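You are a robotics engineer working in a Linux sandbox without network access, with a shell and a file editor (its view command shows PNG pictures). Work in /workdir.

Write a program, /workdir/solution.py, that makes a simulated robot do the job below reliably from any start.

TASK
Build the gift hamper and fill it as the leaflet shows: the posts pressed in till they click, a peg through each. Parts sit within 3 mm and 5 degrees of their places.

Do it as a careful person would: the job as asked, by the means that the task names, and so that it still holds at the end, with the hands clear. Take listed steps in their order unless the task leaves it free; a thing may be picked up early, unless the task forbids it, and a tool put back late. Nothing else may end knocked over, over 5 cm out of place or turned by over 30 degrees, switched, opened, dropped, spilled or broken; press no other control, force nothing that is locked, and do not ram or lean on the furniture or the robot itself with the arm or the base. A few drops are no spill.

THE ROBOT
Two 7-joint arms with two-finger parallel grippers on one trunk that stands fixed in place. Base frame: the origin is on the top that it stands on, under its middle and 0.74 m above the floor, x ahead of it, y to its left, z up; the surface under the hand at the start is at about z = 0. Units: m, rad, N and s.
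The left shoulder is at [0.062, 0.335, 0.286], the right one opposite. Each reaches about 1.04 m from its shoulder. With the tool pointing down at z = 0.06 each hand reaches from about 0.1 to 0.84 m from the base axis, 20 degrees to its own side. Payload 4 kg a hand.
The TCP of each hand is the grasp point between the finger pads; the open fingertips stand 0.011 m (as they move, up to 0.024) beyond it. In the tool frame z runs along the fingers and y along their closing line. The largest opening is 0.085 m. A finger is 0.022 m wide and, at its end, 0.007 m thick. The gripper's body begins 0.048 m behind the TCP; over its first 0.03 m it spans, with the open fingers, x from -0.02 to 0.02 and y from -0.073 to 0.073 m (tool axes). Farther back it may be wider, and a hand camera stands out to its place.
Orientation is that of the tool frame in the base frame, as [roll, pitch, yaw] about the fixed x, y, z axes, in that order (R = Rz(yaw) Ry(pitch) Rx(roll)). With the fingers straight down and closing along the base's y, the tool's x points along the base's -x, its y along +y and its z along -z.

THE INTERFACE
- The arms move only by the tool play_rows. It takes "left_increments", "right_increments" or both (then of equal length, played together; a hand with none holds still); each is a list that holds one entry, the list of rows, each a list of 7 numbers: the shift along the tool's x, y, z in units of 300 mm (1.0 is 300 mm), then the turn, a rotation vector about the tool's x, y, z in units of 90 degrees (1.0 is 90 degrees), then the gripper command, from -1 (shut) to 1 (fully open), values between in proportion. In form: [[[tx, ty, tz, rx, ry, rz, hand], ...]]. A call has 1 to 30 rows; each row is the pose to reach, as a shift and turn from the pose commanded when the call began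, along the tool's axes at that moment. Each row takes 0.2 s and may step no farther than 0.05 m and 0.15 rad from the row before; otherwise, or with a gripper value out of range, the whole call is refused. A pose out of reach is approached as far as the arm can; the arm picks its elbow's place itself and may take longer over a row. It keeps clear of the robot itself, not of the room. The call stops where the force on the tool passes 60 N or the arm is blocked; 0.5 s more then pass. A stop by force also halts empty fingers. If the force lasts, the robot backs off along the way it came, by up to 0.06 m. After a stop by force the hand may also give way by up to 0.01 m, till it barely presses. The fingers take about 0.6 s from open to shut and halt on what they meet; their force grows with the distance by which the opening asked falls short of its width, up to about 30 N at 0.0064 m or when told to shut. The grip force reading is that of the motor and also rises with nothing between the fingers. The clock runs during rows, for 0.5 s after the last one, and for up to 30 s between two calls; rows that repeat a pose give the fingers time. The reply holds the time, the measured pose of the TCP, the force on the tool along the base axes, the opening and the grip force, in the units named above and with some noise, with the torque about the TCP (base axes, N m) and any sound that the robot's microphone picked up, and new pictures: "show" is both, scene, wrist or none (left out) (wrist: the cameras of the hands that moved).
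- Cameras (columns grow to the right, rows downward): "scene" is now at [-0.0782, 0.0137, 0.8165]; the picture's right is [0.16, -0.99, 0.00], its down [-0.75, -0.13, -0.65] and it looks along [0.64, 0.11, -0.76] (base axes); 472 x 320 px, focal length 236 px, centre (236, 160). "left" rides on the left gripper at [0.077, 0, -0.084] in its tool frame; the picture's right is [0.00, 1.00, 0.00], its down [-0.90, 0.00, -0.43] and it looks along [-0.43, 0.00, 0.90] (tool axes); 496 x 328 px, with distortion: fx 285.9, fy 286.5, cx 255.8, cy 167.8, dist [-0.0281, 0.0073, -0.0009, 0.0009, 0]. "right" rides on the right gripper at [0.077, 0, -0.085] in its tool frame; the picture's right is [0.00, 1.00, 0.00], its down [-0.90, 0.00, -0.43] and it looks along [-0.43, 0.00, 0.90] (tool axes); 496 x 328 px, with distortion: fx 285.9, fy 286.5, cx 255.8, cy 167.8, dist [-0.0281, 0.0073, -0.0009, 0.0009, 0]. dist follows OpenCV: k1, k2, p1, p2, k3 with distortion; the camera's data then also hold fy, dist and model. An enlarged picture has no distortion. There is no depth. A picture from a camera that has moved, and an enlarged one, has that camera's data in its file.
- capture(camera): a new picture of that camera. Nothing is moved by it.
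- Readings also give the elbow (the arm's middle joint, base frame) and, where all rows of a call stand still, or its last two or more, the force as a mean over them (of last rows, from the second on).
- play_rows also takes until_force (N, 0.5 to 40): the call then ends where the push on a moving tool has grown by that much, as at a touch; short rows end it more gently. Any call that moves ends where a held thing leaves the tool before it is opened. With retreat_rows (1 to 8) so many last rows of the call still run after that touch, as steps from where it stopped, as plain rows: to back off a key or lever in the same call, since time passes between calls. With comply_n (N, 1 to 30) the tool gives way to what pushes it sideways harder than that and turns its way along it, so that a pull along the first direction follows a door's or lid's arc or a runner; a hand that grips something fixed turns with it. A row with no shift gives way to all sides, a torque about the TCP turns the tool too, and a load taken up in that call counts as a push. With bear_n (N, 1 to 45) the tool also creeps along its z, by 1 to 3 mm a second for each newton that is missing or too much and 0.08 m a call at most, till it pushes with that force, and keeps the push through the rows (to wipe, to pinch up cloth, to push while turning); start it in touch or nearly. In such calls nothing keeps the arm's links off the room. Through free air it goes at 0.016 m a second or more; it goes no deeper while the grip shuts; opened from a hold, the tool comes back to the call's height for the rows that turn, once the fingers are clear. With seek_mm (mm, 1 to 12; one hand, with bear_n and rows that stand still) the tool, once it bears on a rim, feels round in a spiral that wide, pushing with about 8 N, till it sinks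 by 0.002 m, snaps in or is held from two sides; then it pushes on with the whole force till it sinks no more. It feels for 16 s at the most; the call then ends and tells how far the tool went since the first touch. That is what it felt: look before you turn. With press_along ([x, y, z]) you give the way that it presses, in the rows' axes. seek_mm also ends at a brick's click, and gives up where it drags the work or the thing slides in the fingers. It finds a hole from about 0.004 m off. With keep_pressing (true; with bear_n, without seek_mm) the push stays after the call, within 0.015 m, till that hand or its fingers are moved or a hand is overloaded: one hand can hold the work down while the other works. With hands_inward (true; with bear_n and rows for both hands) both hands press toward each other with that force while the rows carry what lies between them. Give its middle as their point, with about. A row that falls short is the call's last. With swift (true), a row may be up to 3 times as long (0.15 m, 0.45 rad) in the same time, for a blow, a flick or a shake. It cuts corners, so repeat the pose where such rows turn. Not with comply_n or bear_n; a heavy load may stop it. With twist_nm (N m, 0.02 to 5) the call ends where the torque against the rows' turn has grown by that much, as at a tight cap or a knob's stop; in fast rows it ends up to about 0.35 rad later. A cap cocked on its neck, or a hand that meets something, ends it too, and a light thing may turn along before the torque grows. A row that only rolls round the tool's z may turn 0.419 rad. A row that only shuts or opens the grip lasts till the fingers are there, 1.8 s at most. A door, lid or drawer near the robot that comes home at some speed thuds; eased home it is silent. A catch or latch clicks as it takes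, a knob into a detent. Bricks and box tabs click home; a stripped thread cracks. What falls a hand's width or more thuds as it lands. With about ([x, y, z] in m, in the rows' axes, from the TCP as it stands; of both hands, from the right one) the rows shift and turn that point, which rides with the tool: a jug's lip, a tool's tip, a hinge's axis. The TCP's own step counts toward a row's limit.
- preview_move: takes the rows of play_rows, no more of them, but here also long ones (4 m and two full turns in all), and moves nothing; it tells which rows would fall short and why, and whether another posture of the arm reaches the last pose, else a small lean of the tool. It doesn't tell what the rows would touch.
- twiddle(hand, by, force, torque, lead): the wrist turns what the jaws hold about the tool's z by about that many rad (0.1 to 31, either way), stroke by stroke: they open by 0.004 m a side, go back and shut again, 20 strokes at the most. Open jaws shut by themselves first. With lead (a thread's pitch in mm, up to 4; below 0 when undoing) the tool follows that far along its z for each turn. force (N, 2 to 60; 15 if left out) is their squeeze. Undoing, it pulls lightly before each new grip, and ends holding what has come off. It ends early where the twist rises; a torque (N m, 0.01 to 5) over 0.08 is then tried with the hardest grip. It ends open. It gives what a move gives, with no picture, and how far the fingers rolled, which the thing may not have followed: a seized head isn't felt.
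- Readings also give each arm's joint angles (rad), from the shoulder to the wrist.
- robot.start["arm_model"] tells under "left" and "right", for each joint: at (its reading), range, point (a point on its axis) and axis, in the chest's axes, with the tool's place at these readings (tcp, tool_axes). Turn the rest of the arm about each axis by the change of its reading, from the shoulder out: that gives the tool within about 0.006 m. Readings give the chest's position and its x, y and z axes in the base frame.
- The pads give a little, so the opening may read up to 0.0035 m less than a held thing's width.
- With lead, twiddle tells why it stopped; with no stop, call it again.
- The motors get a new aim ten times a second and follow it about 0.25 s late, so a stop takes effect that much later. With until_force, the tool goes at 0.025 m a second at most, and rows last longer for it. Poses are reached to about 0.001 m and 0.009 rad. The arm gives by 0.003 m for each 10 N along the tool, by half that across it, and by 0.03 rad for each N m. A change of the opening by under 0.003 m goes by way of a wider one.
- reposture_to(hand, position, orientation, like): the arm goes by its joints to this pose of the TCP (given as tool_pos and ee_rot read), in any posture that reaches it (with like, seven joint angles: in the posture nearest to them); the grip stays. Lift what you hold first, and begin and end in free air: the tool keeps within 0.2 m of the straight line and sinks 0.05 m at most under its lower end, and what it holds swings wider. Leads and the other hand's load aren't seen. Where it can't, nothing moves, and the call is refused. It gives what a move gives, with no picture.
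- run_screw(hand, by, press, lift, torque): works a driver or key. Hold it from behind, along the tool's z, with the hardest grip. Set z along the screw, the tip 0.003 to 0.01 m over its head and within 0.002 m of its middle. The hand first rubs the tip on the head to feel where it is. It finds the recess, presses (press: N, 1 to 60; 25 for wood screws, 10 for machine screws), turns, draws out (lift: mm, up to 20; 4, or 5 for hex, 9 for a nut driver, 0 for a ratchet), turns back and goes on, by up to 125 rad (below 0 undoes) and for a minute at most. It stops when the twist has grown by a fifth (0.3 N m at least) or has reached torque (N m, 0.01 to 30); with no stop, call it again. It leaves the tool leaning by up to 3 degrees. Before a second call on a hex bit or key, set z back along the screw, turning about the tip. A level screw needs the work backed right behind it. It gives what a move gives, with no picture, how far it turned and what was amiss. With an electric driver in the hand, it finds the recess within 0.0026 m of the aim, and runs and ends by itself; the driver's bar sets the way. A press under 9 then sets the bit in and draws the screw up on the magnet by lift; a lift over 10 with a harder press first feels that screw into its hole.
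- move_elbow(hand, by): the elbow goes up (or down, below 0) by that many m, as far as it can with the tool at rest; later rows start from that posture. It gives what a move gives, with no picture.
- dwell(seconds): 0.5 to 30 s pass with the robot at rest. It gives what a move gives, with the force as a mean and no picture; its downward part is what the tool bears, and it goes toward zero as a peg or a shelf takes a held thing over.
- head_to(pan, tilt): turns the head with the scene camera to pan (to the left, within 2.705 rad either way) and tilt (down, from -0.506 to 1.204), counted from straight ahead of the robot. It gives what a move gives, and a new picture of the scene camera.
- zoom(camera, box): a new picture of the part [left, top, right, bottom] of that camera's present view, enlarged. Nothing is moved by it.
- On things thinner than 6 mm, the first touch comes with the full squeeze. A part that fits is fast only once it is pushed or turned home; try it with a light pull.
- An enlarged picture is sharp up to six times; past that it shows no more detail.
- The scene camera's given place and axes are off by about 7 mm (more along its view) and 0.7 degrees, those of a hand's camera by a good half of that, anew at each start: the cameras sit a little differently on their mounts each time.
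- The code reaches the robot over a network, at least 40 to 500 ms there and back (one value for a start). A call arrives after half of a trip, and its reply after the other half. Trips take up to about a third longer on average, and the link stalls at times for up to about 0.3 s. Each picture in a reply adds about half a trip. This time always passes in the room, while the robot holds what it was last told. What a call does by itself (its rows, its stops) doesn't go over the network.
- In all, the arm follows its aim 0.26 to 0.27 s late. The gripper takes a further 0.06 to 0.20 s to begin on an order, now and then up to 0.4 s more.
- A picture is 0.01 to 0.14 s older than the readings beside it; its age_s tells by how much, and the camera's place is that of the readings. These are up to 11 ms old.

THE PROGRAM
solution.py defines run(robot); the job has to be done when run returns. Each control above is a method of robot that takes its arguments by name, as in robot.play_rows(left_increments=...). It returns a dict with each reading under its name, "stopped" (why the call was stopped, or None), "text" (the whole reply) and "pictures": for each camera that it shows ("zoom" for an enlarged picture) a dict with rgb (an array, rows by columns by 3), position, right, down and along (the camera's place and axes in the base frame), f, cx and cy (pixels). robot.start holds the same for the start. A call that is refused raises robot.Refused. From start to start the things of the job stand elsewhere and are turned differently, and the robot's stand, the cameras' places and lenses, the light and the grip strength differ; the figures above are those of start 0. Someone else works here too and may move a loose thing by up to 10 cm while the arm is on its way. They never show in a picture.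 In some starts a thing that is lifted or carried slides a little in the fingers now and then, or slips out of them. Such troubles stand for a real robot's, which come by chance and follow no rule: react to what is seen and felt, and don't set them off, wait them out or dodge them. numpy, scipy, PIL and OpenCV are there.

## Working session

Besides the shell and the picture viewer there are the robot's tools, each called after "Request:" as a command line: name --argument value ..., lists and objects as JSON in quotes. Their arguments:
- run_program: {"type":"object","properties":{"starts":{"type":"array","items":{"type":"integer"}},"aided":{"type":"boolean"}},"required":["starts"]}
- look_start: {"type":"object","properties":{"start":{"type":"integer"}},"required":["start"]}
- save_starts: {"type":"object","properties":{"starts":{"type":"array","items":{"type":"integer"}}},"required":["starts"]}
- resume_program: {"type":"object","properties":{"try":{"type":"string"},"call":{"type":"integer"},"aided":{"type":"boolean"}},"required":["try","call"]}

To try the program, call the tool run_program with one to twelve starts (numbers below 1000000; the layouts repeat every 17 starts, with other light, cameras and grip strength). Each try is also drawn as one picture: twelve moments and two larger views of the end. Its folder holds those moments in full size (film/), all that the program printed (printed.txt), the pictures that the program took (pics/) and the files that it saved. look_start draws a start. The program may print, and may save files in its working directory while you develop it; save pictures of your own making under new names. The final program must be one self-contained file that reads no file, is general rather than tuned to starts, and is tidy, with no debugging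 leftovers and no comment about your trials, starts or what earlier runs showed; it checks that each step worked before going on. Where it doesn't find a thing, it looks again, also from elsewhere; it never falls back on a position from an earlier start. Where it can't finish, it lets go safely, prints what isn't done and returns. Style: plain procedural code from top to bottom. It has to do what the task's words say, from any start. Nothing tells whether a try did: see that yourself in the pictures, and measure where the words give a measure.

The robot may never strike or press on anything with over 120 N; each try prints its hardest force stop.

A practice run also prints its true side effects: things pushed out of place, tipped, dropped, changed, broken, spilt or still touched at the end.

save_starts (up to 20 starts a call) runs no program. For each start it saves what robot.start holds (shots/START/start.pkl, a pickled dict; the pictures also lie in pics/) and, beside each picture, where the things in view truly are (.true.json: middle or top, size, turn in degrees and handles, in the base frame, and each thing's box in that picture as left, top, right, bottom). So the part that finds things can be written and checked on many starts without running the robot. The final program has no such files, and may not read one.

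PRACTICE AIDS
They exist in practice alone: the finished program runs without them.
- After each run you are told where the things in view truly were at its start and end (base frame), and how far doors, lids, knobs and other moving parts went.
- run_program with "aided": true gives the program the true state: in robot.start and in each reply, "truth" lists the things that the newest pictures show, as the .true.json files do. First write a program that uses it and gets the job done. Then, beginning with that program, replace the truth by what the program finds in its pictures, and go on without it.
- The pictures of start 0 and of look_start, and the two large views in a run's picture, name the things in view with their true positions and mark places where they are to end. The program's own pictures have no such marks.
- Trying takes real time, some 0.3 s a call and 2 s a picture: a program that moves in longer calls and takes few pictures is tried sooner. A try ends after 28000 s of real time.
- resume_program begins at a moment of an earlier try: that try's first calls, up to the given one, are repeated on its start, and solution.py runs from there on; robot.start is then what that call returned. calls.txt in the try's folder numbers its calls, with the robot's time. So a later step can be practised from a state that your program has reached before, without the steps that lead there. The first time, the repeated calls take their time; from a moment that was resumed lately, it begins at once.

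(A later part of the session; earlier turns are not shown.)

```bash
cd /workdir; cat src/40_vision* src/50_finding* src/55_detect*
```

```text
# ---------------------------------------------------------------- pictures

def camera_of(picture):
    axes = np.transpose([picture["right"], picture["down"], picture["along"]])
    return pose(picture["position"], Rotation.from_matrix(axes).as_rotvec())


def read_cameras(start):
    STATE["scene"] = {"given mount": np.eye(4), "mount": np.eye(4)}
    for hand in HANDS:
        picture = start["pictures"][hand]
        STATE[hand]["given mount"] = STATE[hand]["mount"] = inverse(tool(hand)) @ camera_of(picture)
        STATE[hand]["whole view"] = as_view(hand, picture)


def as_view(camera, picture):
    """A picture with the tool's pose as it was taken."""
    return {"camera": camera, "image": np.asarray(picture["rgb"], np.float32), "f": picture["f"],
            "middle": np.array([picture["cx"], picture["cy"]]) - 0.5, "blockers": [], "clear": None,
            "tool": camera_of(picture) @ inverse(STATE[camera]["given mount"])}


def blockers(hand, place):
    """The fingers and what they hold, which hide a part of the hand's picture."""
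    found = [(place, finger_boxes(reading(hand, "opening")) + [[-1 * MM], [1 * MM]])]
    if STATE[hand]["held"]:
        found.append((place @ STATE[hand]["in hand"], SHAPES[STATE[hand]["held"]["kind"]]["boxes"]))
    elif STATE[other_hand(hand)]["held"]:
        found.append(bodies(other_hand(hand), tool(other_hand(hand)))[0])
    return found


def look(robot, hand, *things):
    """A picture of the hand's camera, enlarged as far as it still shows these things, if any are named."""
    whole = {**STATE[hand]["whole view"], "tool": tool(hand)}
    size = np.array(whole["image"].shape[1::-1])
    low, high = np.zeros(2), size
    if things:
        places = pixels(whole, np.concatenate([apply(place, SHAPES[kind]["corners"]) for kind, place in things]))
        low, high = np.clip(places.min(0) - 35, 0, size), np.clip(places.max(0) + 35, 0, size)
        span = size * np.clip(((high - low) / size).max(), 0.35, 1)
        low = np.clip((low + high - span) / 2, 0, size - span)
        high = low + span
    view = as_view(hand, robot.zoom(camera=hand, box=[int(v) for v in (*low, *high)])["pictures"]["zoom"])
    view["blockers"] = blockers(hand, view["tool"])
    STATE[hand]["tool"] = view["tool"]
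    return view


def eye(view):
    return view["tool"] @ STATE[view["camera"]]["mount"]


def pixels(view, points):
    seen = apply(inverse(eye(view)), points)
    return view["f"] * seen[..., :2] / np.maximum(seen[..., 2:], 1e-3) + view["middle"]


def in_picture(view, places, border=3):
    return ((places > border) & (places < np.array(view["image"].shape[1::-1]) - 1 - border)).all(-1)


def colours_at(image, places):
    places = places.astype(np.float32)
    return cv2.remap(image, places[..., 0], places[..., 1], cv2.INTER_LINEAR, borderMode=cv2.BORDER_REPLICATE)


def finger_boxes(opening):
    """The fingers and their links, in the tool's frame."""
    tip, gap = tip_length(opening) / MM, opening / 2 / MM
    boxes = []
    for side in (-1, 1):
        for width, inner, outer, near, far in ((22, 0, 7.2, 0, 38), (22, 7, 14, 6.5, 38), (30, -3, 30, 38, 58),
                                               (40, -8, 42, 58, 80)):
            boxes.append(block(width, outer - inner, tip - far, tip - near, 0, side * (gap + (inner + outer) / 2)))
    return np.array(boxes) * MM


def hidden(points, source, place, boxes):
    """Which points lie behind these boxes, which stand at this pose, as seen from the source."""
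    back = inverse(place)
    start = apply(back, points)
    way = apply(back, source) - start
    way = 1 / np.where(np.abs(way) < 1e-9, 1e-9, way)
    ends = (boxes[None] - start[:, None, None]) * way[:, None, None]
    enter, leave = ends.min(2).max(2), ends.max(2).min(2)
    return ((enter < leave) & (leave > 0) & (enter < 1)).any(1)


def unexplained(view, known):
    """The pixels that show neither the hand, nor its load, nor one of these things."""
    mask = np.ones(view["image"].shape[:2], np.uint8)
    for place, boxes in view["blockers"] + [(place, SHAPES[kind]["boxes"]) for kind, place in known if kind != "stand"]:
        for box in boxes:
            cv2.fillConvexPoly(mask, cv2.convexHull(pixels(view, apply(place, corners(*box))).astype(np.int32)), 0)
    return mask.astype(np.float32)


def covered(view, points, others):
    """Which points the picture does not show: they are outside it, or behind the fingers or other things."""
    source, middle = eye(view)[:3, 3], points.mean(0)
    way, size = (source - middle) / norm(source - middle), norm(points - middle, 1).max()
    lost = ~in_picture(view, pixels(view, points), 5)
    for place, boxes in view["blockers"] + [(place, SHAPES[kind]["boxes"]) for kind, place in others]:
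        if norm(np.cross(place[:3, 3] - middle, way)) < size + norm(np.abs(boxes).max((0, 1))) and not lost.all():
            lost[~lost] = hidden(points[~lost], source, place, boxes)
    return lost


# ---------------------------------------------------------------- fitting a shape's edges to pictures

def edge_samples(kind, place, view, others):
    """The part's visible edge points in the picture, their normals there, and how they shift across
    the edge (px) when the part moves along and about its own axes."""
    model = SHAPES[kind]
    lifted = apply(place, model["points"] + 0.45 * MM * model["outward"])
    keep = np.flatnonzero(~covered(view, lifted, [(kind, place)] + others) | (kind in ("pads", "stand")))
    into = inverse(eye(view)) @ place
    points = model["points"][keep]
    seen, ways = apply(into, points), model["tangents"][keep] @ into[:3, :3].T
    flat_seen = seen[:, :2] / seen[:, 2:]
    along = ways[:, :2] - flat_seen * ways[:, 2:]
    long_enough = norm(along, 1) > 0.25
    normals = np.c_[-along[:, 1], along[:, 0]] / np.maximum(norm(along, 1), 1e-6)[:, None]
    pull = np.c_[normals, -(normals * flat_seen).sum(1)] * view["f"] / seen[:, 2:]
    own = pull @ into[:3, :3]
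    samples = {"index": keep, "at": view["f"] * flat_seen + view["middle"], "normal": normals,
               "part": np.c_[own, np.cross(points, own)], "scale": view["f"] / seen[:, 2]}
    return {key: value[long_enough] for key, value in samples.items()}


def edge_profiles(view, samples, reach):
    """The picture's slope across each edge point, in half pixels from -reach to reach."""
    across = np.arange(-2 * reach - 4, 2 * reach + 5) / 2
    places = samples["at"][:, None] + across[None, :, None] * samples["normal"][:, None]
    along = samples["normal"][:, None, ::-1] * (1, -1)
    strip = sum(colours_at(view["image"], places + step * along) for step in (-2, -1, 0, 1, 2)) / 5
    slope = (strip[:, 6:-2] - strip[:, 2:-6] + 0.5 * (strip[:, 7:-1] - strip[:, 1:-7])
             + strip[:, 5:-3] - strip[:, 3:-5]) / 4.5
    grey = slope.mean(2, keepdims=True)
    steep = np.sqrt((grey[..., 0] ** 2) + 2 * ((slope - grey) ** 2).sum(2))
    if view["clear"] is not None:  # an edge whose crest is masked goes with its flanks
        crest, uphill = np.indices(steep.shape)[1], np.sign(np.gradient(steep, axis=1)).astype(int)
        for _ in range(5):
            crest = np.clip(crest + np.take_along_axis(uphill, crest, 1), 0, steep.shape[1] - 1)
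        steep *= np.take_along_axis(colours_at(view["clear"], places[:, 4:-4]), crest, 1)
    return steep, strip[:, 4:-4].mean(2)


def edge_strength(steep, brightness):
    return steep ** 2 / (steep ** 2 + (1.5 + 0.025 * brightness) ** 2)


def nearest_edges(view, samples, reach):
    """The offset (px) of the best edge near each point, and its strength from 0 to 1."""
    steep, brightness = edge_profiles(view, samples, reach + 1)
    offsets = (np.arange(1, steep.shape[1] - 1) - (steep.shape[1] - 1) / 2) / 2
    before, here, after = steep[:, :-2], steep[:, 1:-1], steep[:, 2:]
    merit = ((here > before) & (here >= after)) * here * np.exp(-2 * (offsets / reach) ** 2)
    best = np.arange(len(steep)), merit.argmax(1)
    bend = np.minimum(before[best] + after[best] - 2 * here[best], -1e-6)
    offset = offsets[best[1]] + np.clip(0.25 * (before[best] - after[best]) / bend, -0.25, 0.25)
    return offset, edge_strength(here[best], brightness[:, 1:-1][best]) * (merit[best] > 0)


def search(kind, place, view, spread, others):
    """The pose within about this spread (along and about the part's axes) that lays most edges on edges."""
    samples = edge_samples(kind, place, view, others)
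    if len(samples["at"]) < 8:
        return place
    samples = {key: value[::len(value) // 300 + 1] for key, value in samples.items()}
    shift = samples["part"] @ spread
    reach = int(np.clip(2.5 * np.percentile(norm(shift, 1), 90), 4, 70))
    strength = edge_strength(*edge_profiles(view, samples, reach))
    strength = strength - 0.8 * cv2.blur(strength, (21, 1))
    chance = np.random.default_rng(0)
    trials, rows = chance.normal(size=(2500, 6)), np.arange(len(shift))
    for width in (0.3, 0.15, 0.07, 0.03):
        blur = max(1.0, 2 * 0.7 * width * np.median(norm(shift, 1)))
        smooth = cv2.GaussianBlur(cv2.dilate(strength, np.ones((1, 2 * int(blur / 2) + 1))), (0, 1), blur)
        columns = np.clip(np.rint(2 * (trials @ shift.T + reach)).astype(int), 0, 4 * reach)
        merit = smooth[rows, columns].mean(1) - 0.002 * (trials ** 2).sum(1)
        best = trials[np.argsort(-merit)[:25]]
        trials = np.r_[best, np.repeat(best, 40, 0) + width * chance.normal(size=(1000, 6))]
    return place @ pose(*np.split(spread @ best[0], 2))


def edge_weights(offset, strength, width):
    return strength ** 2 / (1 + (offset / width) ** 2) ** 2


def refine(kind, place, views, spread, others, anchor):
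    """Least squares on the nearest edges, held to the anchor pose by the spread.
    Returns the pose and the share of the visible edges that the pictures bear out."""
    support = 0.0
    for reach, width in ((3, 2.0), (3, 1.2), (2, 0.9), (2, 0.9)):
        off = inverse(place) @ anchor
        matrix, right = np.eye(6), np.linalg.solve(spread, np.r_[off[:3, 3], turn_of(off)])
        found = []
        for view in views:
            samples = edge_samples(kind, place, view, others)
            if len(samples["at"]):
                offset, strength = nearest_edges(view, samples, reach)
                shift, weight = samples["part"] @ spread, 0.5 * edge_weights(offset, strength, width)
                matrix += shift.T @ (shift * weight[:, None])
                right += shift.T @ (offset * weight)
                found += list(strength * (np.abs(offset) < np.maximum(1.0, 0.4 * MM * samples["scale"])))
        place = place @ pose(*np.split(spread @ np.linalg.solve(matrix, right), 2))
        support = np.sum(found) / (len(found) + 5)
    return place, support


def fit(kind, place, views, spread, others=(), frame=None):
    """Fits the part to the views. The spread is along and about the axes of the frame; without one, along
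    and about the base's axes at the part."""
    into = inverse(place) @ (pose(place[:3, 3]) if frame is None else frame)
    turn = into[:3, :3]
    spread = np.block([[turn, np.cross(into[:3, 3], turn.T).T], [np.zeros((3, 3)), turn]]) * np.maximum(spread, 1e-5)
    return refine(kind, search(kind, place, views[0], spread, list(others)), views, spread, list(others), place)


def level(shift, turn):
    """The spread of a part that lies flat."""
    return shift, shift, 0, 0, 0, turn


def seat_camera(view):
    """Shifts the camera on its hand till the open fingers show where they should."""
    pads, support = fit("pads", view["tool"], [view], (0.005, 0.005, 0.005, 0, 0, 0.008), frame=view["tool"])
    if support > 0.6:
        STATE[view["camera"]]["mount"] = inverse(pads) @ eye(view)


def fit_mounts(parts, views):
    """Finds where the cameras truly sit on the hands, from views of the fingers and of parts that lie flat."""
    places = [place for _, place in parts] + [view["tool"] for view in views]
    sightings = []
    for count, view in enumerate(views):
        for number, (kind, place) in [*enumerate(parts), (len(parts) + count, ("pads", view["tool"]))]:
            others = parts[:number] + parts[number + 1:]
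            if len(edge_samples(kind, place, view, others)["at"]) > 0.25 * len(SHAPES[kind]["points"]):
                spread = np.array((0.004, 0.004, 0.002, 0.006, 0.006, 0.02)) * (0.2 if kind == "pads" else 1)
                apparent, support = fit(kind, place, [view], spread, others)
                samples = edge_samples(kind, apparent, view, others)
                if support > 0.55:
                    offset, strength = nearest_edges(view, samples, 2)
                    sightings.append((view, number, SHAPES[kind]["points"][samples["index"]], samples["normal"],
                                      samples["at"] + offset[:, None] * samples["normal"],
                                      edge_weights(offset, strength, 0.9) * (3 if kind == "pads" else 1)))
    spread = np.r_[np.tile(np.repeat((0.005, 0.008), 3), 2), np.tile(level(0.02, 0.1), len(parts)),
                   np.zeros(6 * len(views))] + 1e-7
    for step in range(12):
        matrix, right = np.eye(len(spread)), np.zeros(len(spread))
        for number, hand in enumerate(HANDS):
            off = inverse(STATE[hand]["mount"]) @ STATE[hand]["given mount"]
            right[6 * number:6 * number + 6] = np.r_[off[:3, 3], turn_of(off)] / spread[:6]
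        for view, number, points, normals, found, weight in sightings:
            into = inverse(eye(view)) @ places[number]
            seen = apply(into, points)
            miss = ((found - pixels(view, apply(places[number], points))) * normals).sum(1)
            pull = np.c_[normals, -(normals * seen[:, :2]).sum(1) / seen[:, 2]] * view["f"] / seen[:, 2:]
            own = pull @ into[:3, :3]
            which = np.r_[6 * HANDS.index(view["camera"]) + np.arange(6), 12 + 6 * number + np.arange(6)]
            shift = np.c_[-pull, -np.cross(seen, pull), own, np.cross(points, own)] * spread[which]
            if step > 2:
                weight = weight / (1 + (miss / 0.7) ** 2) / (1 + np.average(miss ** 2, weights=weight) / 0.64)
            matrix[np.ix_(which, which)] += shift.T @ (shift * weight[:, None])
            right[which] += shift.T @ (miss * weight)
        changes = [pose(c[:3], c[3:]) for c in (np.linalg.solve(matrix, right) * spread).reshape(-1, 6)]
        for hand, change in zip(HANDS, changes):
            STATE[hand]["mount"] = STATE[hand]["mount"] @ change
        places = [place @ change for place, change in zip(places, changes[2:])]
    return places[:len(parts)]


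# ---------------------------------------------------------------- finding parts in a picture

# Colours as (log red/green, log blue/green, log brightness), less those of the mat.
TINTS = (("mat", 0, 0, -0.1), ("rosewood", 0.49, -0.03, -0.35), ("bamboo", 0.34, -0.2, 0.15),
         ("red", 1.05, 0.03, -0.25), ("red", 0.68, 0.08, 0.25), ("yellow", 0.36, -0.75, 0.2),
         ("brown", 0.72, -0.5, -0.55), ("green", -0.16, -0.27, -0.15), ("blue", -0.13, 0.39, -0.2),
         ("charcoal", 0.18, 0.18, -0.85), ("white", 0.22, 0.08, 0.6))
BENCH = np.array([[0.33, -0.47], [0.88, 0.76]])  # the corners of the region that is searched
CELL = 2 * MM


def tints(image):
    logs = np.log(cv2.GaussianBlur(image, (0, 0), 0.7) + 6)
    return np.dstack([logs[..., 0] - logs[..., 1], logs[..., 2] - logs[..., 1], logs.mean(2)])


def read_mat(view):
    tint = tints(view["image"])
    STATE[view["camera"]]["mat"] = np.median(tint[(tint[..., 0] < -0.08) & (tint[..., 2] > 3.8)], 0)


def share(view, colour):
    """How surely each pixel has this colour."""
    if "shares" not in view:
        tint = tints(view["image"]) - STATE[view["camera"]]["mat"]
        far = np.array([(((tint - t[1:]) / (0.1, 0.1, 0.4)) ** 2).sum(2) for t in TINTS], np.float32)
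        likely = np.exp(0.5 * (far.min(0) - far))
        view["shares"] = likely / likely.sum(0)
    return view["shares"][[t[0] == colour for t in TINTS]].sum(0)


def colour_match(kind, place, view, others):
    """The share of the part's visible surface that has its colour; labels and glare count for neither."""
    points = apply(place, SHAPES[kind]["skin"])
    places = pixels(view, points[~covered(view, points, others)])[None]
    if not places.size:
        return 0.0
    own, white = (colours_at(share(view, colour), places).sum() for colour in (SHAPES[kind]["colour"], "white"))
    return (own + 0.1 * white) / (places.shape[1] - 0.8 * white + 1)


def plan_view(view, layers, height, middle, yaw, reach):
    """The layers as they would look from straight above, if all lay at this height; also the plan's pose."""
    frame = flat(*middle, height, yaw) @ flat(-reach, -reach)
    into = inverse(eye(view)) @ frame
    lens = np.array([[view["f"], 0, view["middle"][0]], [0, view["f"], view["middle"][1]], [0, 0, 1]])
    size = int(2 * reach / CELL)
    return cv2.warpPerspective(layers, lens @ (into[:3, [0, 1, 3]] * (CELL, CELL, 1)), (size, size),
                               flags=cv2.INTER_LINEAR | cv2.WARP_INVERSE_MAP), frame


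def likely_places(kind, view, known, count):
    """The poses on the table where an oblong of the part's size and colour stands out best."""
    model, source, along = SHAPES[kind], eye(view)[:3, 3], eye(view)[:3, 2]
    middle, reach = (source - along * source[2] / min(along[2], -0.5))[:2], 0.85 * source[2]
    length, width = np.rint(np.ptp(model["corners"], axis=0)[:2] / CELL).astype(int) | 1
    clear = unexplained(view, known)
    grey = np.log(cv2.GaussianBlur(view["image"].mean(2), (0, 0), 0.7) + 6)
    own = share(view, model["colour"])
    layers = np.dstack([clear, clear * own, clear * share(view, "white"), grey])
    found = []
    for yaw in np.arange(0, np.pi, max(0.07, 6 / length) if length != width else np.pi):
        plan, frame = plan_view(view, layers, model["face"], middle, yaw, reach)
        inner, outer = (cv2.boxFilter(plan, -1, (length + more, width + more), normalize=False) for more in (0, 6))
        merit = inner[..., 1] / (inner[..., 0] - 0.6 * inner[..., 2] + 0.1 * length * width)
        merit -= 0.6 * (outer - inner)[..., 1] / ((outer - inner)[..., 0] + 10)
        for axis, along, across in ((0, length, width), (1, width, length)):
            edge = np.minimum(1, 8 * np.abs(np.gradient(plan[..., 3], axis=axis))
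                              + 3 * np.abs(np.gradient(plan[..., 1], axis=axis))) * (plan[..., 0] > 0.99)
            edge = cv2.blur(edge, (along, 1) if axis == 0 else (1, along))
            merit += 0.2 * (np.roll(edge, across // 2, axis) + np.roll(edge, -(across // 2), axis))
        merit *= inner[..., 0] > 0.6 * length * width
        for row, column in np.argwhere((merit > 0.55) & (merit == cv2.dilate(merit, np.ones((9, 9))))):
            spot = apply(frame, (column * CELL, row * CELL, 0))[:2]
            if (spot > BENCH[0]).all() and (spot < BENCH[1]).all():
                found.append((merit[row, column], *spot, yaw))
    best = []
    for merit, x, y, yaw in sorted(found, reverse=True):
        if len(best) < count and all(np.hypot(x - b[0], y - b[1]) > 0.012 or abs(np.sin(yaw - b[2])) > 0.3 for b in best):
            best.append((x, y, yaw))
    return [flat(x, y, 0, yaw) for x, y, yaw in best]


def visible(kind, place, view, others=()):
    """The share of the part that the picture shows."""
    return 1 - covered(view, apply(place, SHAPES[kind]["skin"]), list(others)).mean()


def stands_out(kind, place, view):
    """The share of the table just round the part that has another colour than the part."""
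    bounds = apply(place, SHAPES[kind]["corners"]) - place[:3, 3]
    hull = cv2.convexHull(bounds[:, :2].astype(np.float32))[:, 0]
    rim = np.concatenate([np.linspace(a, b, 8) + 0.005 * (b - a)[::-1] * (1, -1) / (norm(b - a) + 1e-9)
                          for a, b in zip(hull, np.roll(hull, -1, 0))])
    points = np.c_[rim + place[:2, 3], np.zeros(len(rim))]
    places = pixels(view, points[~covered(view, points, [(kind, place)])])[None]
    return 1 - colours_at(share(view, SHAPES[kind]["colour"]), places).mean() if places.size else 1.0


def judge(kind, place, views, others):
    """Fits the part to each view that shows it; returns the best pose and the mean merit."""
    fits = []
    for view in views:
        weight = visible(kind, place, view, others)
        if weight > 0.5:
            seen, support = fit(kind, place, [view], level(0.003, 0.03), others)
            merit = support * colour_match(kind, seen, view, others) * stands_out(kind, seen, view) ** 0.5
            fits.append((merit, weight ** 3, seen))
    if not fits:
        return place, 0.0
    merits, weights, places = zip(*fits)
    return places[np.argmax(np.multiply(merits, weights))], np.average(merits, weights=weights)


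def overlap(first, second):
    depth = -gap(first[1], SHAPES[first[0]]["boxes"], second[1], SHAPES[second[0]]["boxes"])
    return depth > (0.03 if second[0] == "stand" else 0.004)


def candidates(kind, views, count, known):
    """Places on the table where such a part may lie, each with its merit."""
    found = []
    for view in views:
        for place in likely_places(kind, view, known, count):
            if not any(overlap((kind, place), other) for other in known):
                turns = (0, np.pi) if kind == "post" else (0,)
                place, support = max((fit(kind, place @ flat(0, 0, 0, turn), [view], level(0.005, 0.06), known)
                                      for turn in turns), key=lambda result: result[1])
                if (support * colour_match(kind, place, view, known) > 0.25
                        and all(apart(place, other)[0] > 0.004 for _, other, _ in found)):
                    found.append((kind, *judge(kind, place, views, known)))
    return found


def in_slot(kind, place, views):
    """The pose and merit of such a divider in this slot of the rack."""
    fits = []
    for view in views:
        if visible(kind, place, view) > 0.8:
            seen, support = fit(kind, place, [view], (0.003, 0.0015, 0, 0, 0, 0.015), scenery(kind="rack"), place)
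            fits.append((seen, support * colour_match(kind, seen, view, scenery(kind="rack"))))
    return (max(fits, key=lambda result: result[1])[0], np.mean([merit for _, merit in fits])) if fits else (place, 0)


def missing_parts():
    """The parts whose place is not known, and that should stand as they were laid out."""
    return [part for part in STATE["parts"] if part["pose"] is None and part["lost at"] is None]


def detect_dividers(views):
    """Shares the missing dividers out among the rack's slots."""
    missing = [part for part in missing_parts() if "divider" in part["kind"]]
    for _, rack in scenery(kind="rack") if missing else ():
        slots = [rack @ flat(0, y * MM, 5 * MM) for y in SLOTS]
        slots = [slot for slot in slots if all(
            apart(slot, place)[0] > 0.013 for kind, place in scenery() if "divider" in kind)]
        fits = [[in_slot(part["kind"], slot, views) for slot in slots] for part in missing]
        for row, column in zip(*linear_sum_assignment([[-merit for _, merit in row] for row in fits])):
            if fits[row][column][1] > 0.25:
                missing[row]["pose"] = fits[row][column][0]


def detect(views, kinds):
    """Gives the missing parts of these kinds the best places that do not overlap a known thing."""
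    wanted = [part["kind"] for part in missing_parts() if part["kind"] in kinds]
    found = [candidate for kind in sorted(set(wanted))
             for candidate in candidates(kind, views, 2 + wanted.count(kind), scenery())]
    for kind, place, merit in sorted(found, key=lambda candidate: -candidate[2]):
        missing = [part for part in missing_parts() if part["kind"] == kind]
        if missing and merit > (0.2 if kind == "rack" else 0.3) and not any(
                overlap((kind, place), other) or apart(place, other[1])[0] < 0.004 for other in scenery()):
            missing[0]["pose"] = place


def new_part(kind, place=None):
    return {"kind": kind, "pose": place, "built": False, "lost at": None, "doubted": False}


def find_stands(view):
    """The leaflets stand before the arms' shoulders, the left one facing the robot, the right one the parts."""
    for middle in (flat(0.13, 0.35), flat(0.38, -0.16, 0, np.pi)):
        fits = [fit("stand", middle @ flat(x, y, 0, yaw), [view], (0.015, 0.015, 0.004, 0.008, 0.008, 0.05))
                for x in (-0.04, 0, 0.04) for y in (-0.04, 0, 0.04) for yaw in (-0.15, 0, 0.15)]
        place = max(fits, key=lambda result: result[1])[0]
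        STATE["parts"].append(new_part("stand", flat(*place[:2, 3], 0, yaw_of(place))))
```

```bash
cd /workdir; cat src/57_locate* src/60_clear* src/68_steps*
```

```text
# ---------------------------------------------------------------- finding a part that has fallen, however it lies

RESTS = [pose(turn=np.pi / 2 * np.array(turn)) for turn in  # each side of a part can be down
         ((0, 0, 0), (2, 0, 0), (1, 0, 0), (-1, 0, 0), (0, 1, 0), (0, -1, 0))]


def render(view, bodies):
    """For each pixel the depth of the table or of the nearest body, and the body's number (-1 for the table)."""
    rows, columns = np.indices(view["image"].shape[:2])
    rays = np.dstack([(np.dstack([columns, rows]) - view["middle"]) / view["f"], np.ones(rows.shape)])
    depth, which = eye(view)[2, 3] / np.maximum(-rays @ eye(view)[2, :3], 0.1), np.full(rows.shape, -1)
    for number, (place, boxes) in enumerate(bodies):
        into = inverse(place) @ eye(view)
        for box in boxes:
            places = pixels(view, apply(place, corners(*box)))
            low, high = np.clip([places.min(0), places.max(0) + 2], 0, rows.shape[::-1]).astype(int)
            window = np.s_[low[1]:high[1], low[0]:high[0]]
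            ends = (box - into[:3, 3])[:, None, None] / (rays[window] @ into[:3, :3].T + 1e-12)
            near, far = ends.min(0).max(2), ends.max(0).min(2)
            hit = (0 < near) & (near < far) & (near < depth[window])
            depth[window][hit], which[window][hit] = near[hit], number
    return depth.astype(np.float32), which


def smooth_at(view, depth):
    """Which pixels of a rendered depth picture are on no edge."""
    return np.abs(cv2.Laplacian(1 / depth, -1)) < 0.8 / view["f"]


def mask_known_edges(views, known):
    """The views without the edges that the known things account for."""
    bodies = [(place, SHAPES[kind]["boxes"]) for kind, place in known]
    return [{**view, "clear": np.float32(cv2.blur(np.float32(smooth_at(view, render(view, bodies)[0])), (3, 3)) > 0.6)}
            for view in views]


def edge_distances(view, wanted):
    """For faint, plain and strong edges among the wanted pixels, and for each of eight directions, how far
    it is (px) to the nearest such edge."""
    image = cv2.GaussianBlur(np.log(view["image"] + 60), (0, 0), 0.7)
    right, down = (125 * cv2.Sobel(image, -1, *order) for order in ((1, 0), (0, 1)))
    sine, cosine = (cv2.GaussianBlur(term.sum(2), (0, 0), 1) for term in (-2 * right * down, down ** 2 - right ** 2))
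    along = [wanted & (np.cos(np.arctan2(sine, cosine) - angle) > 0.8) for angle in np.arange(8) * np.pi / 4]
    edges = [cv2.Canny(np.int16(right), np.int16(down), low, 1.4 * low, L2gradient=True) > 0 for low in (18, 36, 64)]
    return np.array([[cv2.distanceTransform(np.uint8(~(edge & way)), cv2.DIST_L2, 5) for way in along] for edge in edges])


def read_clues(kind, view, known):
    """What a picture tells of a missing part: the colours and the edges that no known thing accounts for."""
    colours = SHAPES[kind]["colours"]
    depth, which = render(view, [(place, SHAPES[other]["boxes"]) for other, place in known] + view["blockers"])
    alike = [number for number, (other, _) in enumerate(known) if other == "stand" or colours & SHAPES[other]["colours"]]
    mat = cv2.erode(np.uint8(share(view, "mat") > 0.7) | (which >= 0), np.ones((3, 3)))
    table = cv2.fillConvexPoly(np.zeros_like(mat), cv2.convexHull(cv2.findNonZero(mat)), 1)
    telling = cv2.erode(table & ~np.isin(which, alike), np.ones((5, 5)))
    own = sum(share(view, colour) for colour in colours)
    new = cv2.erode(table & smooth_at(view, depth), np.ones((4, 4))) > 0
    return {"view": view, "depth": depth, "colour": own * telling - (1 - own - share(view, "white")),
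            "new": new, "distances": edge_distances(view, new)}


def seen_at(clue, turns, shifts, points):
    """For many poses: the points in the camera's axes, their pixels, and whether nothing known hides them."""
    view, into = clue["view"], inverse(eye(clue["view"])).astype(np.float32)
    seen = points.astype(np.float32) @ (into[:3, :3] @ turns).transpose(0, 2, 1) + apply(into, shifts)[:, None]
    slopes = seen[..., :2] / seen[..., 2:]
    places = np.clip(np.float32(view["f"]) * slopes + np.float32(view["middle"] + 0.5), 0, None).astype(np.int32)
    rows, columns = (np.minimum(places[..., 1 - axis], clue["depth"].shape[axis] - 1) for axis in (0, 1))
    inside = (rows % (clue["depth"].shape[0] - 1) > 0) & (columns % (clue["depth"].shape[1] - 1) > 0)
    return slopes, rows, columns, inside & (seen[..., 2] < clue["depth"][rows, columns] + 0.003)


def colour_merits(kind, clues, turns, shifts, count):
    """For many poses, how far the pictures' colours speak for the part."""
    merits = 0
    for clue in clues:
        _, rows, columns, shown = seen_at(clue, turns, shifts, SHAPES[kind]["inside"][:count])
        merits += (clue["colour"][rows, columns] * shown).mean(1)
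    return merits / len(clues)


def edge_merits(kind, clues, turns, shifts, count, blur):
    """For many poses, how well the part's edges fall within the blur (px) of the pictures' new edges."""
    model, merits = SHAPES[kind], 0
    some = np.linspace(0, len(model["points"]) - 1, count).astype(int)
    points, tangents, outward = (model[key][some].astype(np.float32) for key in ("points", "tangents", "outward"))
    for clue in clues:
        if blur not in clue:
            near = np.exp(-0.5 * (clue["distances"] / blur) ** 2).mean(0)
            clue[blur] = np.array([layer - (cv2.blur(layer, (25, 25)) + 0.1) * clue["new"] for layer in near])
        slopes, rows, columns, shown = seen_at(clue, turns, shifts, points)
        camera = eye(clue["view"]).astype(np.float32)
        shown &= ((((camera[:3, 3] - shifts)[:, None] @ turns) - points) * outward > 0).any(2)
        ways = tangents @ turns.transpose(0, 2, 1) @ camera[:3, :3]
        along = ways[..., :2] - slopes * ways[..., 2:]
        direction = np.rint(np.arctan2(along[..., 1], along[..., 0]) * (8 / np.pi)).astype(np.int32) % 8
        merits += (clue[blur][direction, rows, columns] * shown).mean(1)
    return merits / len(clues)


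def height_map(known):
    """The height of the known things over each square millimetre of the table."""
    heights = np.zeros(np.ptp(BENCH / MM, axis=0).astype(int)[::-1], np.float32)
    boxes = [apply(place, corners(*box)) for kind, place in known for box in SHAPES[kind]["boxes"]]
    for box in sorted(boxes, key=lambda box: box[:, 2].max()):
        cv2.fillConvexPoly(heights, cv2.convexHull(np.int32((box[:, :2] - BENCH[0]) / MM)), box[:, 2].max())
    return heights


def scatter(kind, region, heights, chance, count=20000):
    """Random poses of the part in the region, flat or leaning, on the table or on top of what is there."""
    model = SHAPES[kind]
    odds = 1 / np.ptp(model["corners"], axis=0)[[2, 2, 1, 1, 0, 0]]
    rests = np.array(RESTS)[chance.choice(6, count, p=odds / odds.sum()), :3, :3]
    leans = chance.normal(size=(count, 3)) * (1, 1, 0) * chance.choice((0, 0.15, 0.5), (count, 1))
    spins = np.outer(chance.uniform(0, 2 * np.pi, count), UP)
    turns = np.float32((Rotation.from_rotvec(spins) * Rotation.from_rotvec(leans)).as_matrix() @ rests)
    shifts = np.c_[chance.uniform(*region, (count, 2)), np.zeros(count)] - turns @ middle_of(kind)
    points = np.float32(model["points"][::len(model["points"]) // 80 + 1]) @ turns.transpose(0, 2, 1)
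    cells = np.int32((points[..., :2] + np.float32(shifts[:, None, :2] - BENCH[0])) / MM)
    under = heights[cells[..., 1].clip(0, len(heights) - 1), cells[..., 0].clip(0, heights.shape[1] - 1)]
    on_table, on_top = -points[..., 2].min(1), (under - points[..., 2]).max(1)
    shifts[:, 2] = on_table + (on_top - on_table) * np.minimum(1, chance.uniform(0, 4, count))
    return turns, np.float32(shifts)


def best_of(merits, count, *arrays):
    order = np.argsort(-merits)[:count]
    return [array[order] for array in arrays]


def locate(kind, views, region, known, hints):
    """The pose in the region, or near one of the hints, that the pictures bear out best, and its merit."""
    clues, heights = [read_clues(kind, view, known) for view in views], height_map(known)
    chance, found = np.random.default_rng(), [(hint[None, :3, :3], hint[None, :3, 3]) for hint in 8 * hints]
    for _ in range(25):
        turns, shifts = scatter(kind, region, heights, chance)
        colours = colour_merits(kind, clues, turns, shifts, 10)
        turns, shifts, colours = best_of(colours.clip(None, 0.3) + chance.uniform(0, 0.3, len(turns)), 5000,
                                         turns, shifts, colours)
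        found.append(best_of(edge_merits(kind, clues, turns, shifts, 40, 5) + 0.25 * colours, 24, turns, shifts))
    turns, shifts = map(np.concatenate, zip(*found))
    middle, sizes = middle_of(kind), np.ptp(SHAPES[kind]["corners"], axis=0)
    radii = np.sqrt(sizes @ sizes - sizes ** 2) / 2
    for blur, stride, keep in ((5, 4, 400), (5, 3, 300), (5, 3, 200), (3, 2, 150), (3, 2, 100), (3, 1.5, 80),
                               (2, 1, 60), (2, 1, 40), (1.3, 0.6, 30), (1.3, 0.4, 30), (1.3, 0.3, 30)):
        steps = chance.normal(size=(len(turns), 60, 6)) * stride * MM * np.linspace(0, 1.5, 60)[:, None]
        tried = turns.repeat(60, 0) @ Rotation.from_rotvec(steps[..., 3:].reshape(-1, 3) / radii).as_matrix()
        moves = (shifts + turns @ middle).repeat(60, 0) + steps[..., :3].reshape(-1, 3) - tried @ middle
        tried, moves = np.float32(tried), np.float32(moves)
        merits = edge_merits(kind, clues, tried, moves, 80, blur) + 0.25 * colour_merits(kind, clues, tried, moves, 30)
        best = merits.reshape(-1, 60).argmax(1) + 60 * np.arange(len(turns))
        turns, shifts, merits = best_of(merits[best], keep, tried[best], moves[best], merits[best])
    return pose(shifts[0], Rotation.from_matrix(turns[0]).as_rotvec()), merits[0]


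def underside(kind, place):
    return min(lowest(place, SHAPES[kind]["boxes"]), apply(place, SHAPES[kind]["points"])[:, 2].min())


def lies_flat(kind, place):
    return np.abs(place[2, :3]).max() > 0.99999 and underside(kind, place) < 0.006


def label_shown(place, views):
    """How clearly the views show a bar's label on the top that it has in this pose."""
    points = apply(place, np.mgrid[-10:11:4, -10:11:4, 24:25].reshape(3, -1).T * MM)
    return sum(colours_at(share(view, "white"), pixels(view, points)[None]).mean() - 0.25
               for view in views if unit(eye(view)[:3, 3] - points[0]) @ place[:3, 2] > 0.2)


def settle(kind, place, views):
    """Settles what a part's edges leave open: a jar's spin, a bar's upper side, and whether it lies quite flat."""
    if "jar" in kind:
        place = place @ flat(0, 0, 0, np.arctan2(place[2, 1], place[2, 0]))
    if "bar" in kind:
        place = max(place, place @ turned_over(kind), key=lambda place: label_shown(place, views))
    side = np.abs(place[2, :3]).argmax()
    lean = np.cross(place[:3, side] * np.sign(place[2, side]), UP)
    level_place = about(middle_of(kind, place), lean) @ place
    if norm(lean) < (0.15 if kind == "peg" else 0.08) and underside(kind, level_place) < 0.002:
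        return raised(level_place, -underside(kind, level_place))
    return place


# ---------------------------------------------------------------- keeping clear

def scenery(*without, kind=None):
    """The kinds and poses of the things whose place is known, but for these and for what is in a hand."""
    without += tuple(STATE[hand]["held"] for hand in HANDS)
    return [(part["kind"], part["pose"]) for part in STATE["parts"] if part["pose"] is not None
            and kind in (None, part["kind"]) and not any(part is other for other in without)]


def tool_boxes(opening):
    body = [block(46, 150, -78, -48), block(180, 130, -160, -75, 24), block(104, 104, -360, -160)]
    return np.r_[finger_boxes(opening), np.array(body) * MM]


def gap(place, boxes, other_place, other_boxes):
    """Two sets of boxes are at least this far apart; it is below zero where they overlap."""
    relative = inverse(other_place) @ place
    own = relative[:3, :3].T
    axes = np.r_[np.eye(3), own, np.cross(np.eye(3)[:, None], own[None]).reshape(9, 3)]
    lengths = norm(axes, 1)
    axes = (axes[lengths > 0.05] / lengths[lengths > 0.05, None]).T
    distances = np.abs((apply(relative, boxes.mean(1)) @ axes)[:, None] - other_boxes.mean(1) @ axes)
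    distances -= (np.ptp(boxes, axis=1) @ np.abs(own @ axes))[:, None] / 2 + np.ptp(other_boxes, axis=1) @ np.abs(axes) / 2
    return distances.max(2).min()


def lowest(place, boxes):
    return (apply(place, boxes.mean(1))[:, 2] - np.ptp(boxes, axis=1) @ np.abs(place[2, :3]) / 2).min()


def clearance(place, boxes, obstacles):
    """The least gap between these boxes and the obstacles, up to 0.05 m."""
    middles, sizes, least = apply(place, boxes.mean(1)), norm(np.ptp(boxes, axis=1), 1) / 2, 0.05
    for kind, other in obstacles:
        near = norm(middles - other[:3, 3], 1) < sizes + norm(SHAPES[kind]["corners"], 1).max() + least
        if near.any():
            least = min(least, gap(place, boxes[near], other, SHAPES[kind]["boxes"]))
    return least


def reachable(hand, target):
    """The joint angles for this pose, if there are any with which the arm's links pass the stands."""
    angles = posture(hand, target)
    if angles is None:
        return None
    shoulder, elbow, wrist = forward(hand, angles)[1][[1, 3, 5]]
    points = np.r_[np.linspace(shoulder, elbow, 22), np.linspace(elbow, wrist, 12)]
    boxes = SHAPES["stand"]["boxes"]
    for _, stand in scenery(kind="stand"):
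        local = apply(inverse(stand), points)[:, None]
        if norm(np.maximum(0, np.maximum(boxes[:, 0] - local, local - boxes[:, 1])), 2).min() < 0.05:
            return None
    return angles


def bodies(hand, place):
    """The hand and its load, with the tool at this pose."""
    part = STATE[hand]["held"]
    load = [(place @ STATE[hand]["in hand"], SHAPES[part["kind"]]["boxes"])] if part else []
    return [(place, tool_boxes(reading(hand, "opening")))] + load


def room(hand, target):
    """The least gap of the hand and its load to anything, and their height over the table."""
    own, others = bodies(hand, target), bodies(other_hand(hand), tool(other_hand(hand)))
    gaps = [clearance(*body, scenery()) for body in own] + [gap(*body, *other) for body in own for other in others]
    return min(gaps), min(lowest(*body) for body in own)


def lifted(hand, place, height):
    """The pose raised to at least this height, and drawn toward the shoulder as far as the reach needs."""
    if height > place[2, 3]:
        place = raised(place, height - place[2, 3])
    for _ in range(20):
        if reachable(hand, place) is not None or stretch(hand, place) < 0.6:
            break
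        place = moved(place, 0.006 * unit((STATE[hand]["points"][1] - apply(place, (0, 0, -WRIST))) * (1, 1, 0)))
    return place


def swing(hand, start, end):
    """The rows of a move in which each joint turns evenly, or None."""
    first, last = posture(hand, start), posture(hand, end)
    if first is None or last is None:
        return None
    trial = [forward(hand, angles)[0] for angles in np.linspace(first, last, 9)]
    steps = np.array([apart(a, b) for a, b in zip(trial, trial[1:])]) / (0.035, 0.11)
    return [forward(hand, angles)[0] for angles in np.linspace(first, last, int(8 * steps.max()) + 2)[1:-1]] + [end]


def route(hand, target):
    """Rows that take the tool to the target over all that is in the way, or None."""
    now = tool(hand)
    for height in np.arange(min(now[2, 3], target[2, 3]), 0.46, 0.025):
        start, end = lifted(hand, now, height), lifted(hand, target, height)
        across = swing(hand, start, end)
        if across is not None and all(np.all(np.array(room(hand, row)) > (0.018, 0.068)) for row in [start] + across):
            down = line(end, target)
            if all(room(hand, row)[0] > 0 for row in down):
                return line(now, start) + across + down
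    return None


def travel(robot, hand, target):
    """Takes the tool to a pose in free air, with the other arm out of the way unless it holds something."""
    other = other_hand(hand)
    if STATE["working"] == other and not STATE[other]["held"]:
        STATE["working"] = None
        travel(robot, other, PARKED[other])
    STATE["working"] = hand
    rows = route(hand, target)
    if rows is None:
        raise Setback("no free way was found")
    rows.append(target)
    for stage in np.array_split(rows, len(rows) // 18 + 1):
        follow(robot, hand, list(stage))
        raise_elbow(robot, hand)


PARKED = {"left": pointing_down((0.5, 0.6, 0.34), 0, 0.2), "right": pointing_down((0.5, -0.45, 0.34), 0, 0.2)}


# ---------------------------------------------------------------- the leaflet

RELEASE = 0.004  # the fingers open by this much to let go
RECESS, DEEP_FLOOR, DEEP_RIM, SHALLOW_FLOOR, SHALLOW_RIM, SHOULDER = 11, 20, 70, 74, 106, 156  # heights in the hamper


def step(kind, mate, x, y, z, way, turn=np.eye(4), drop=0.0, along=-UP):
    """A part, what it goes into, its seat in the plinth's frame, how far it slides to get there and
    along what, and how far above the seat it has to be let go."""
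    return {"kind": kind, "mate": mate, "seat": flat(x * MM, y * MM, z * MM) @ turn, "way": way * MM,
            "drop": drop * MM, "along": np.array(along, float)}


ACROSS = flat(0, 0, 0, np.pi / 2)
UPRIGHT = pose((6 * MM, 0, 93 * MM), (0, -np.pi / 2, 0))
STEPS = [
    step("deep tray", "plinth", 0, 0, RECESS, 5),
    step("long divider", "deep tray", 0, 0, DEEP_FLOOR, 50),
    step("short divider", "deep tray", 0, 0, DEEP_FLOOR, 50, ACROSS),
    step("pale jar", "deep tray", -37.5, 28.5, DEEP_FLOOR, 50),
    step("dark jar", "deep tray", 37.5, 28.5, DEEP_FLOOR, 50),
    step("dark jar", "deep tray", -37.5, -28.5, DEEP_FLOOR, 50),
    step("pale jar", "deep tray", 37.5, -28.5, DEEP_FLOOR, 50),
    step("shallow tray", "deep tray", 0, 0, DEEP_RIM - 5, 5),
    step("plain divider", "shallow tray", -25.3, 0, SHALLOW_FLOOR, 32, ACROSS),
    step("plain divider", "shallow tray", 25.3, 0, SHALLOW_FLOOR, 32, ACROSS),
    step("red bar", "shallow tray", -50.7, 0, SHALLOW_FLOOR, 32, ACROSS, drop=17.5),
    step("green bar", "shallow tray", 0, 0, SHALLOW_FLOOR, 32, ACROSS, drop=11.5),
    step("blue bar", "shallow tray", 50.7, 0, SHALLOW_FLOOR, 32, ACROSS, drop=17.5),
    step("lid", "shallow tray", 0, 0, SHALLOW_RIM - 5, 5),
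    step("post", "plinth", -POST_X, 0, 4, 12, UPRIGHT),
    step("post", "plinth", POST_X, 0, 4, 12, UPRIGHT),
    step("rail", "post", 0, 0, SHOULDER, 34),
    step("peg", "post", -POST_X, 0, SHOULDER + 14.7, 31, along=(1, 0, 0)),
    step("peg", "post", POST_X, 0, SHOULDER + 14.7, 31, along=(-1, 0, 0)),
]
```

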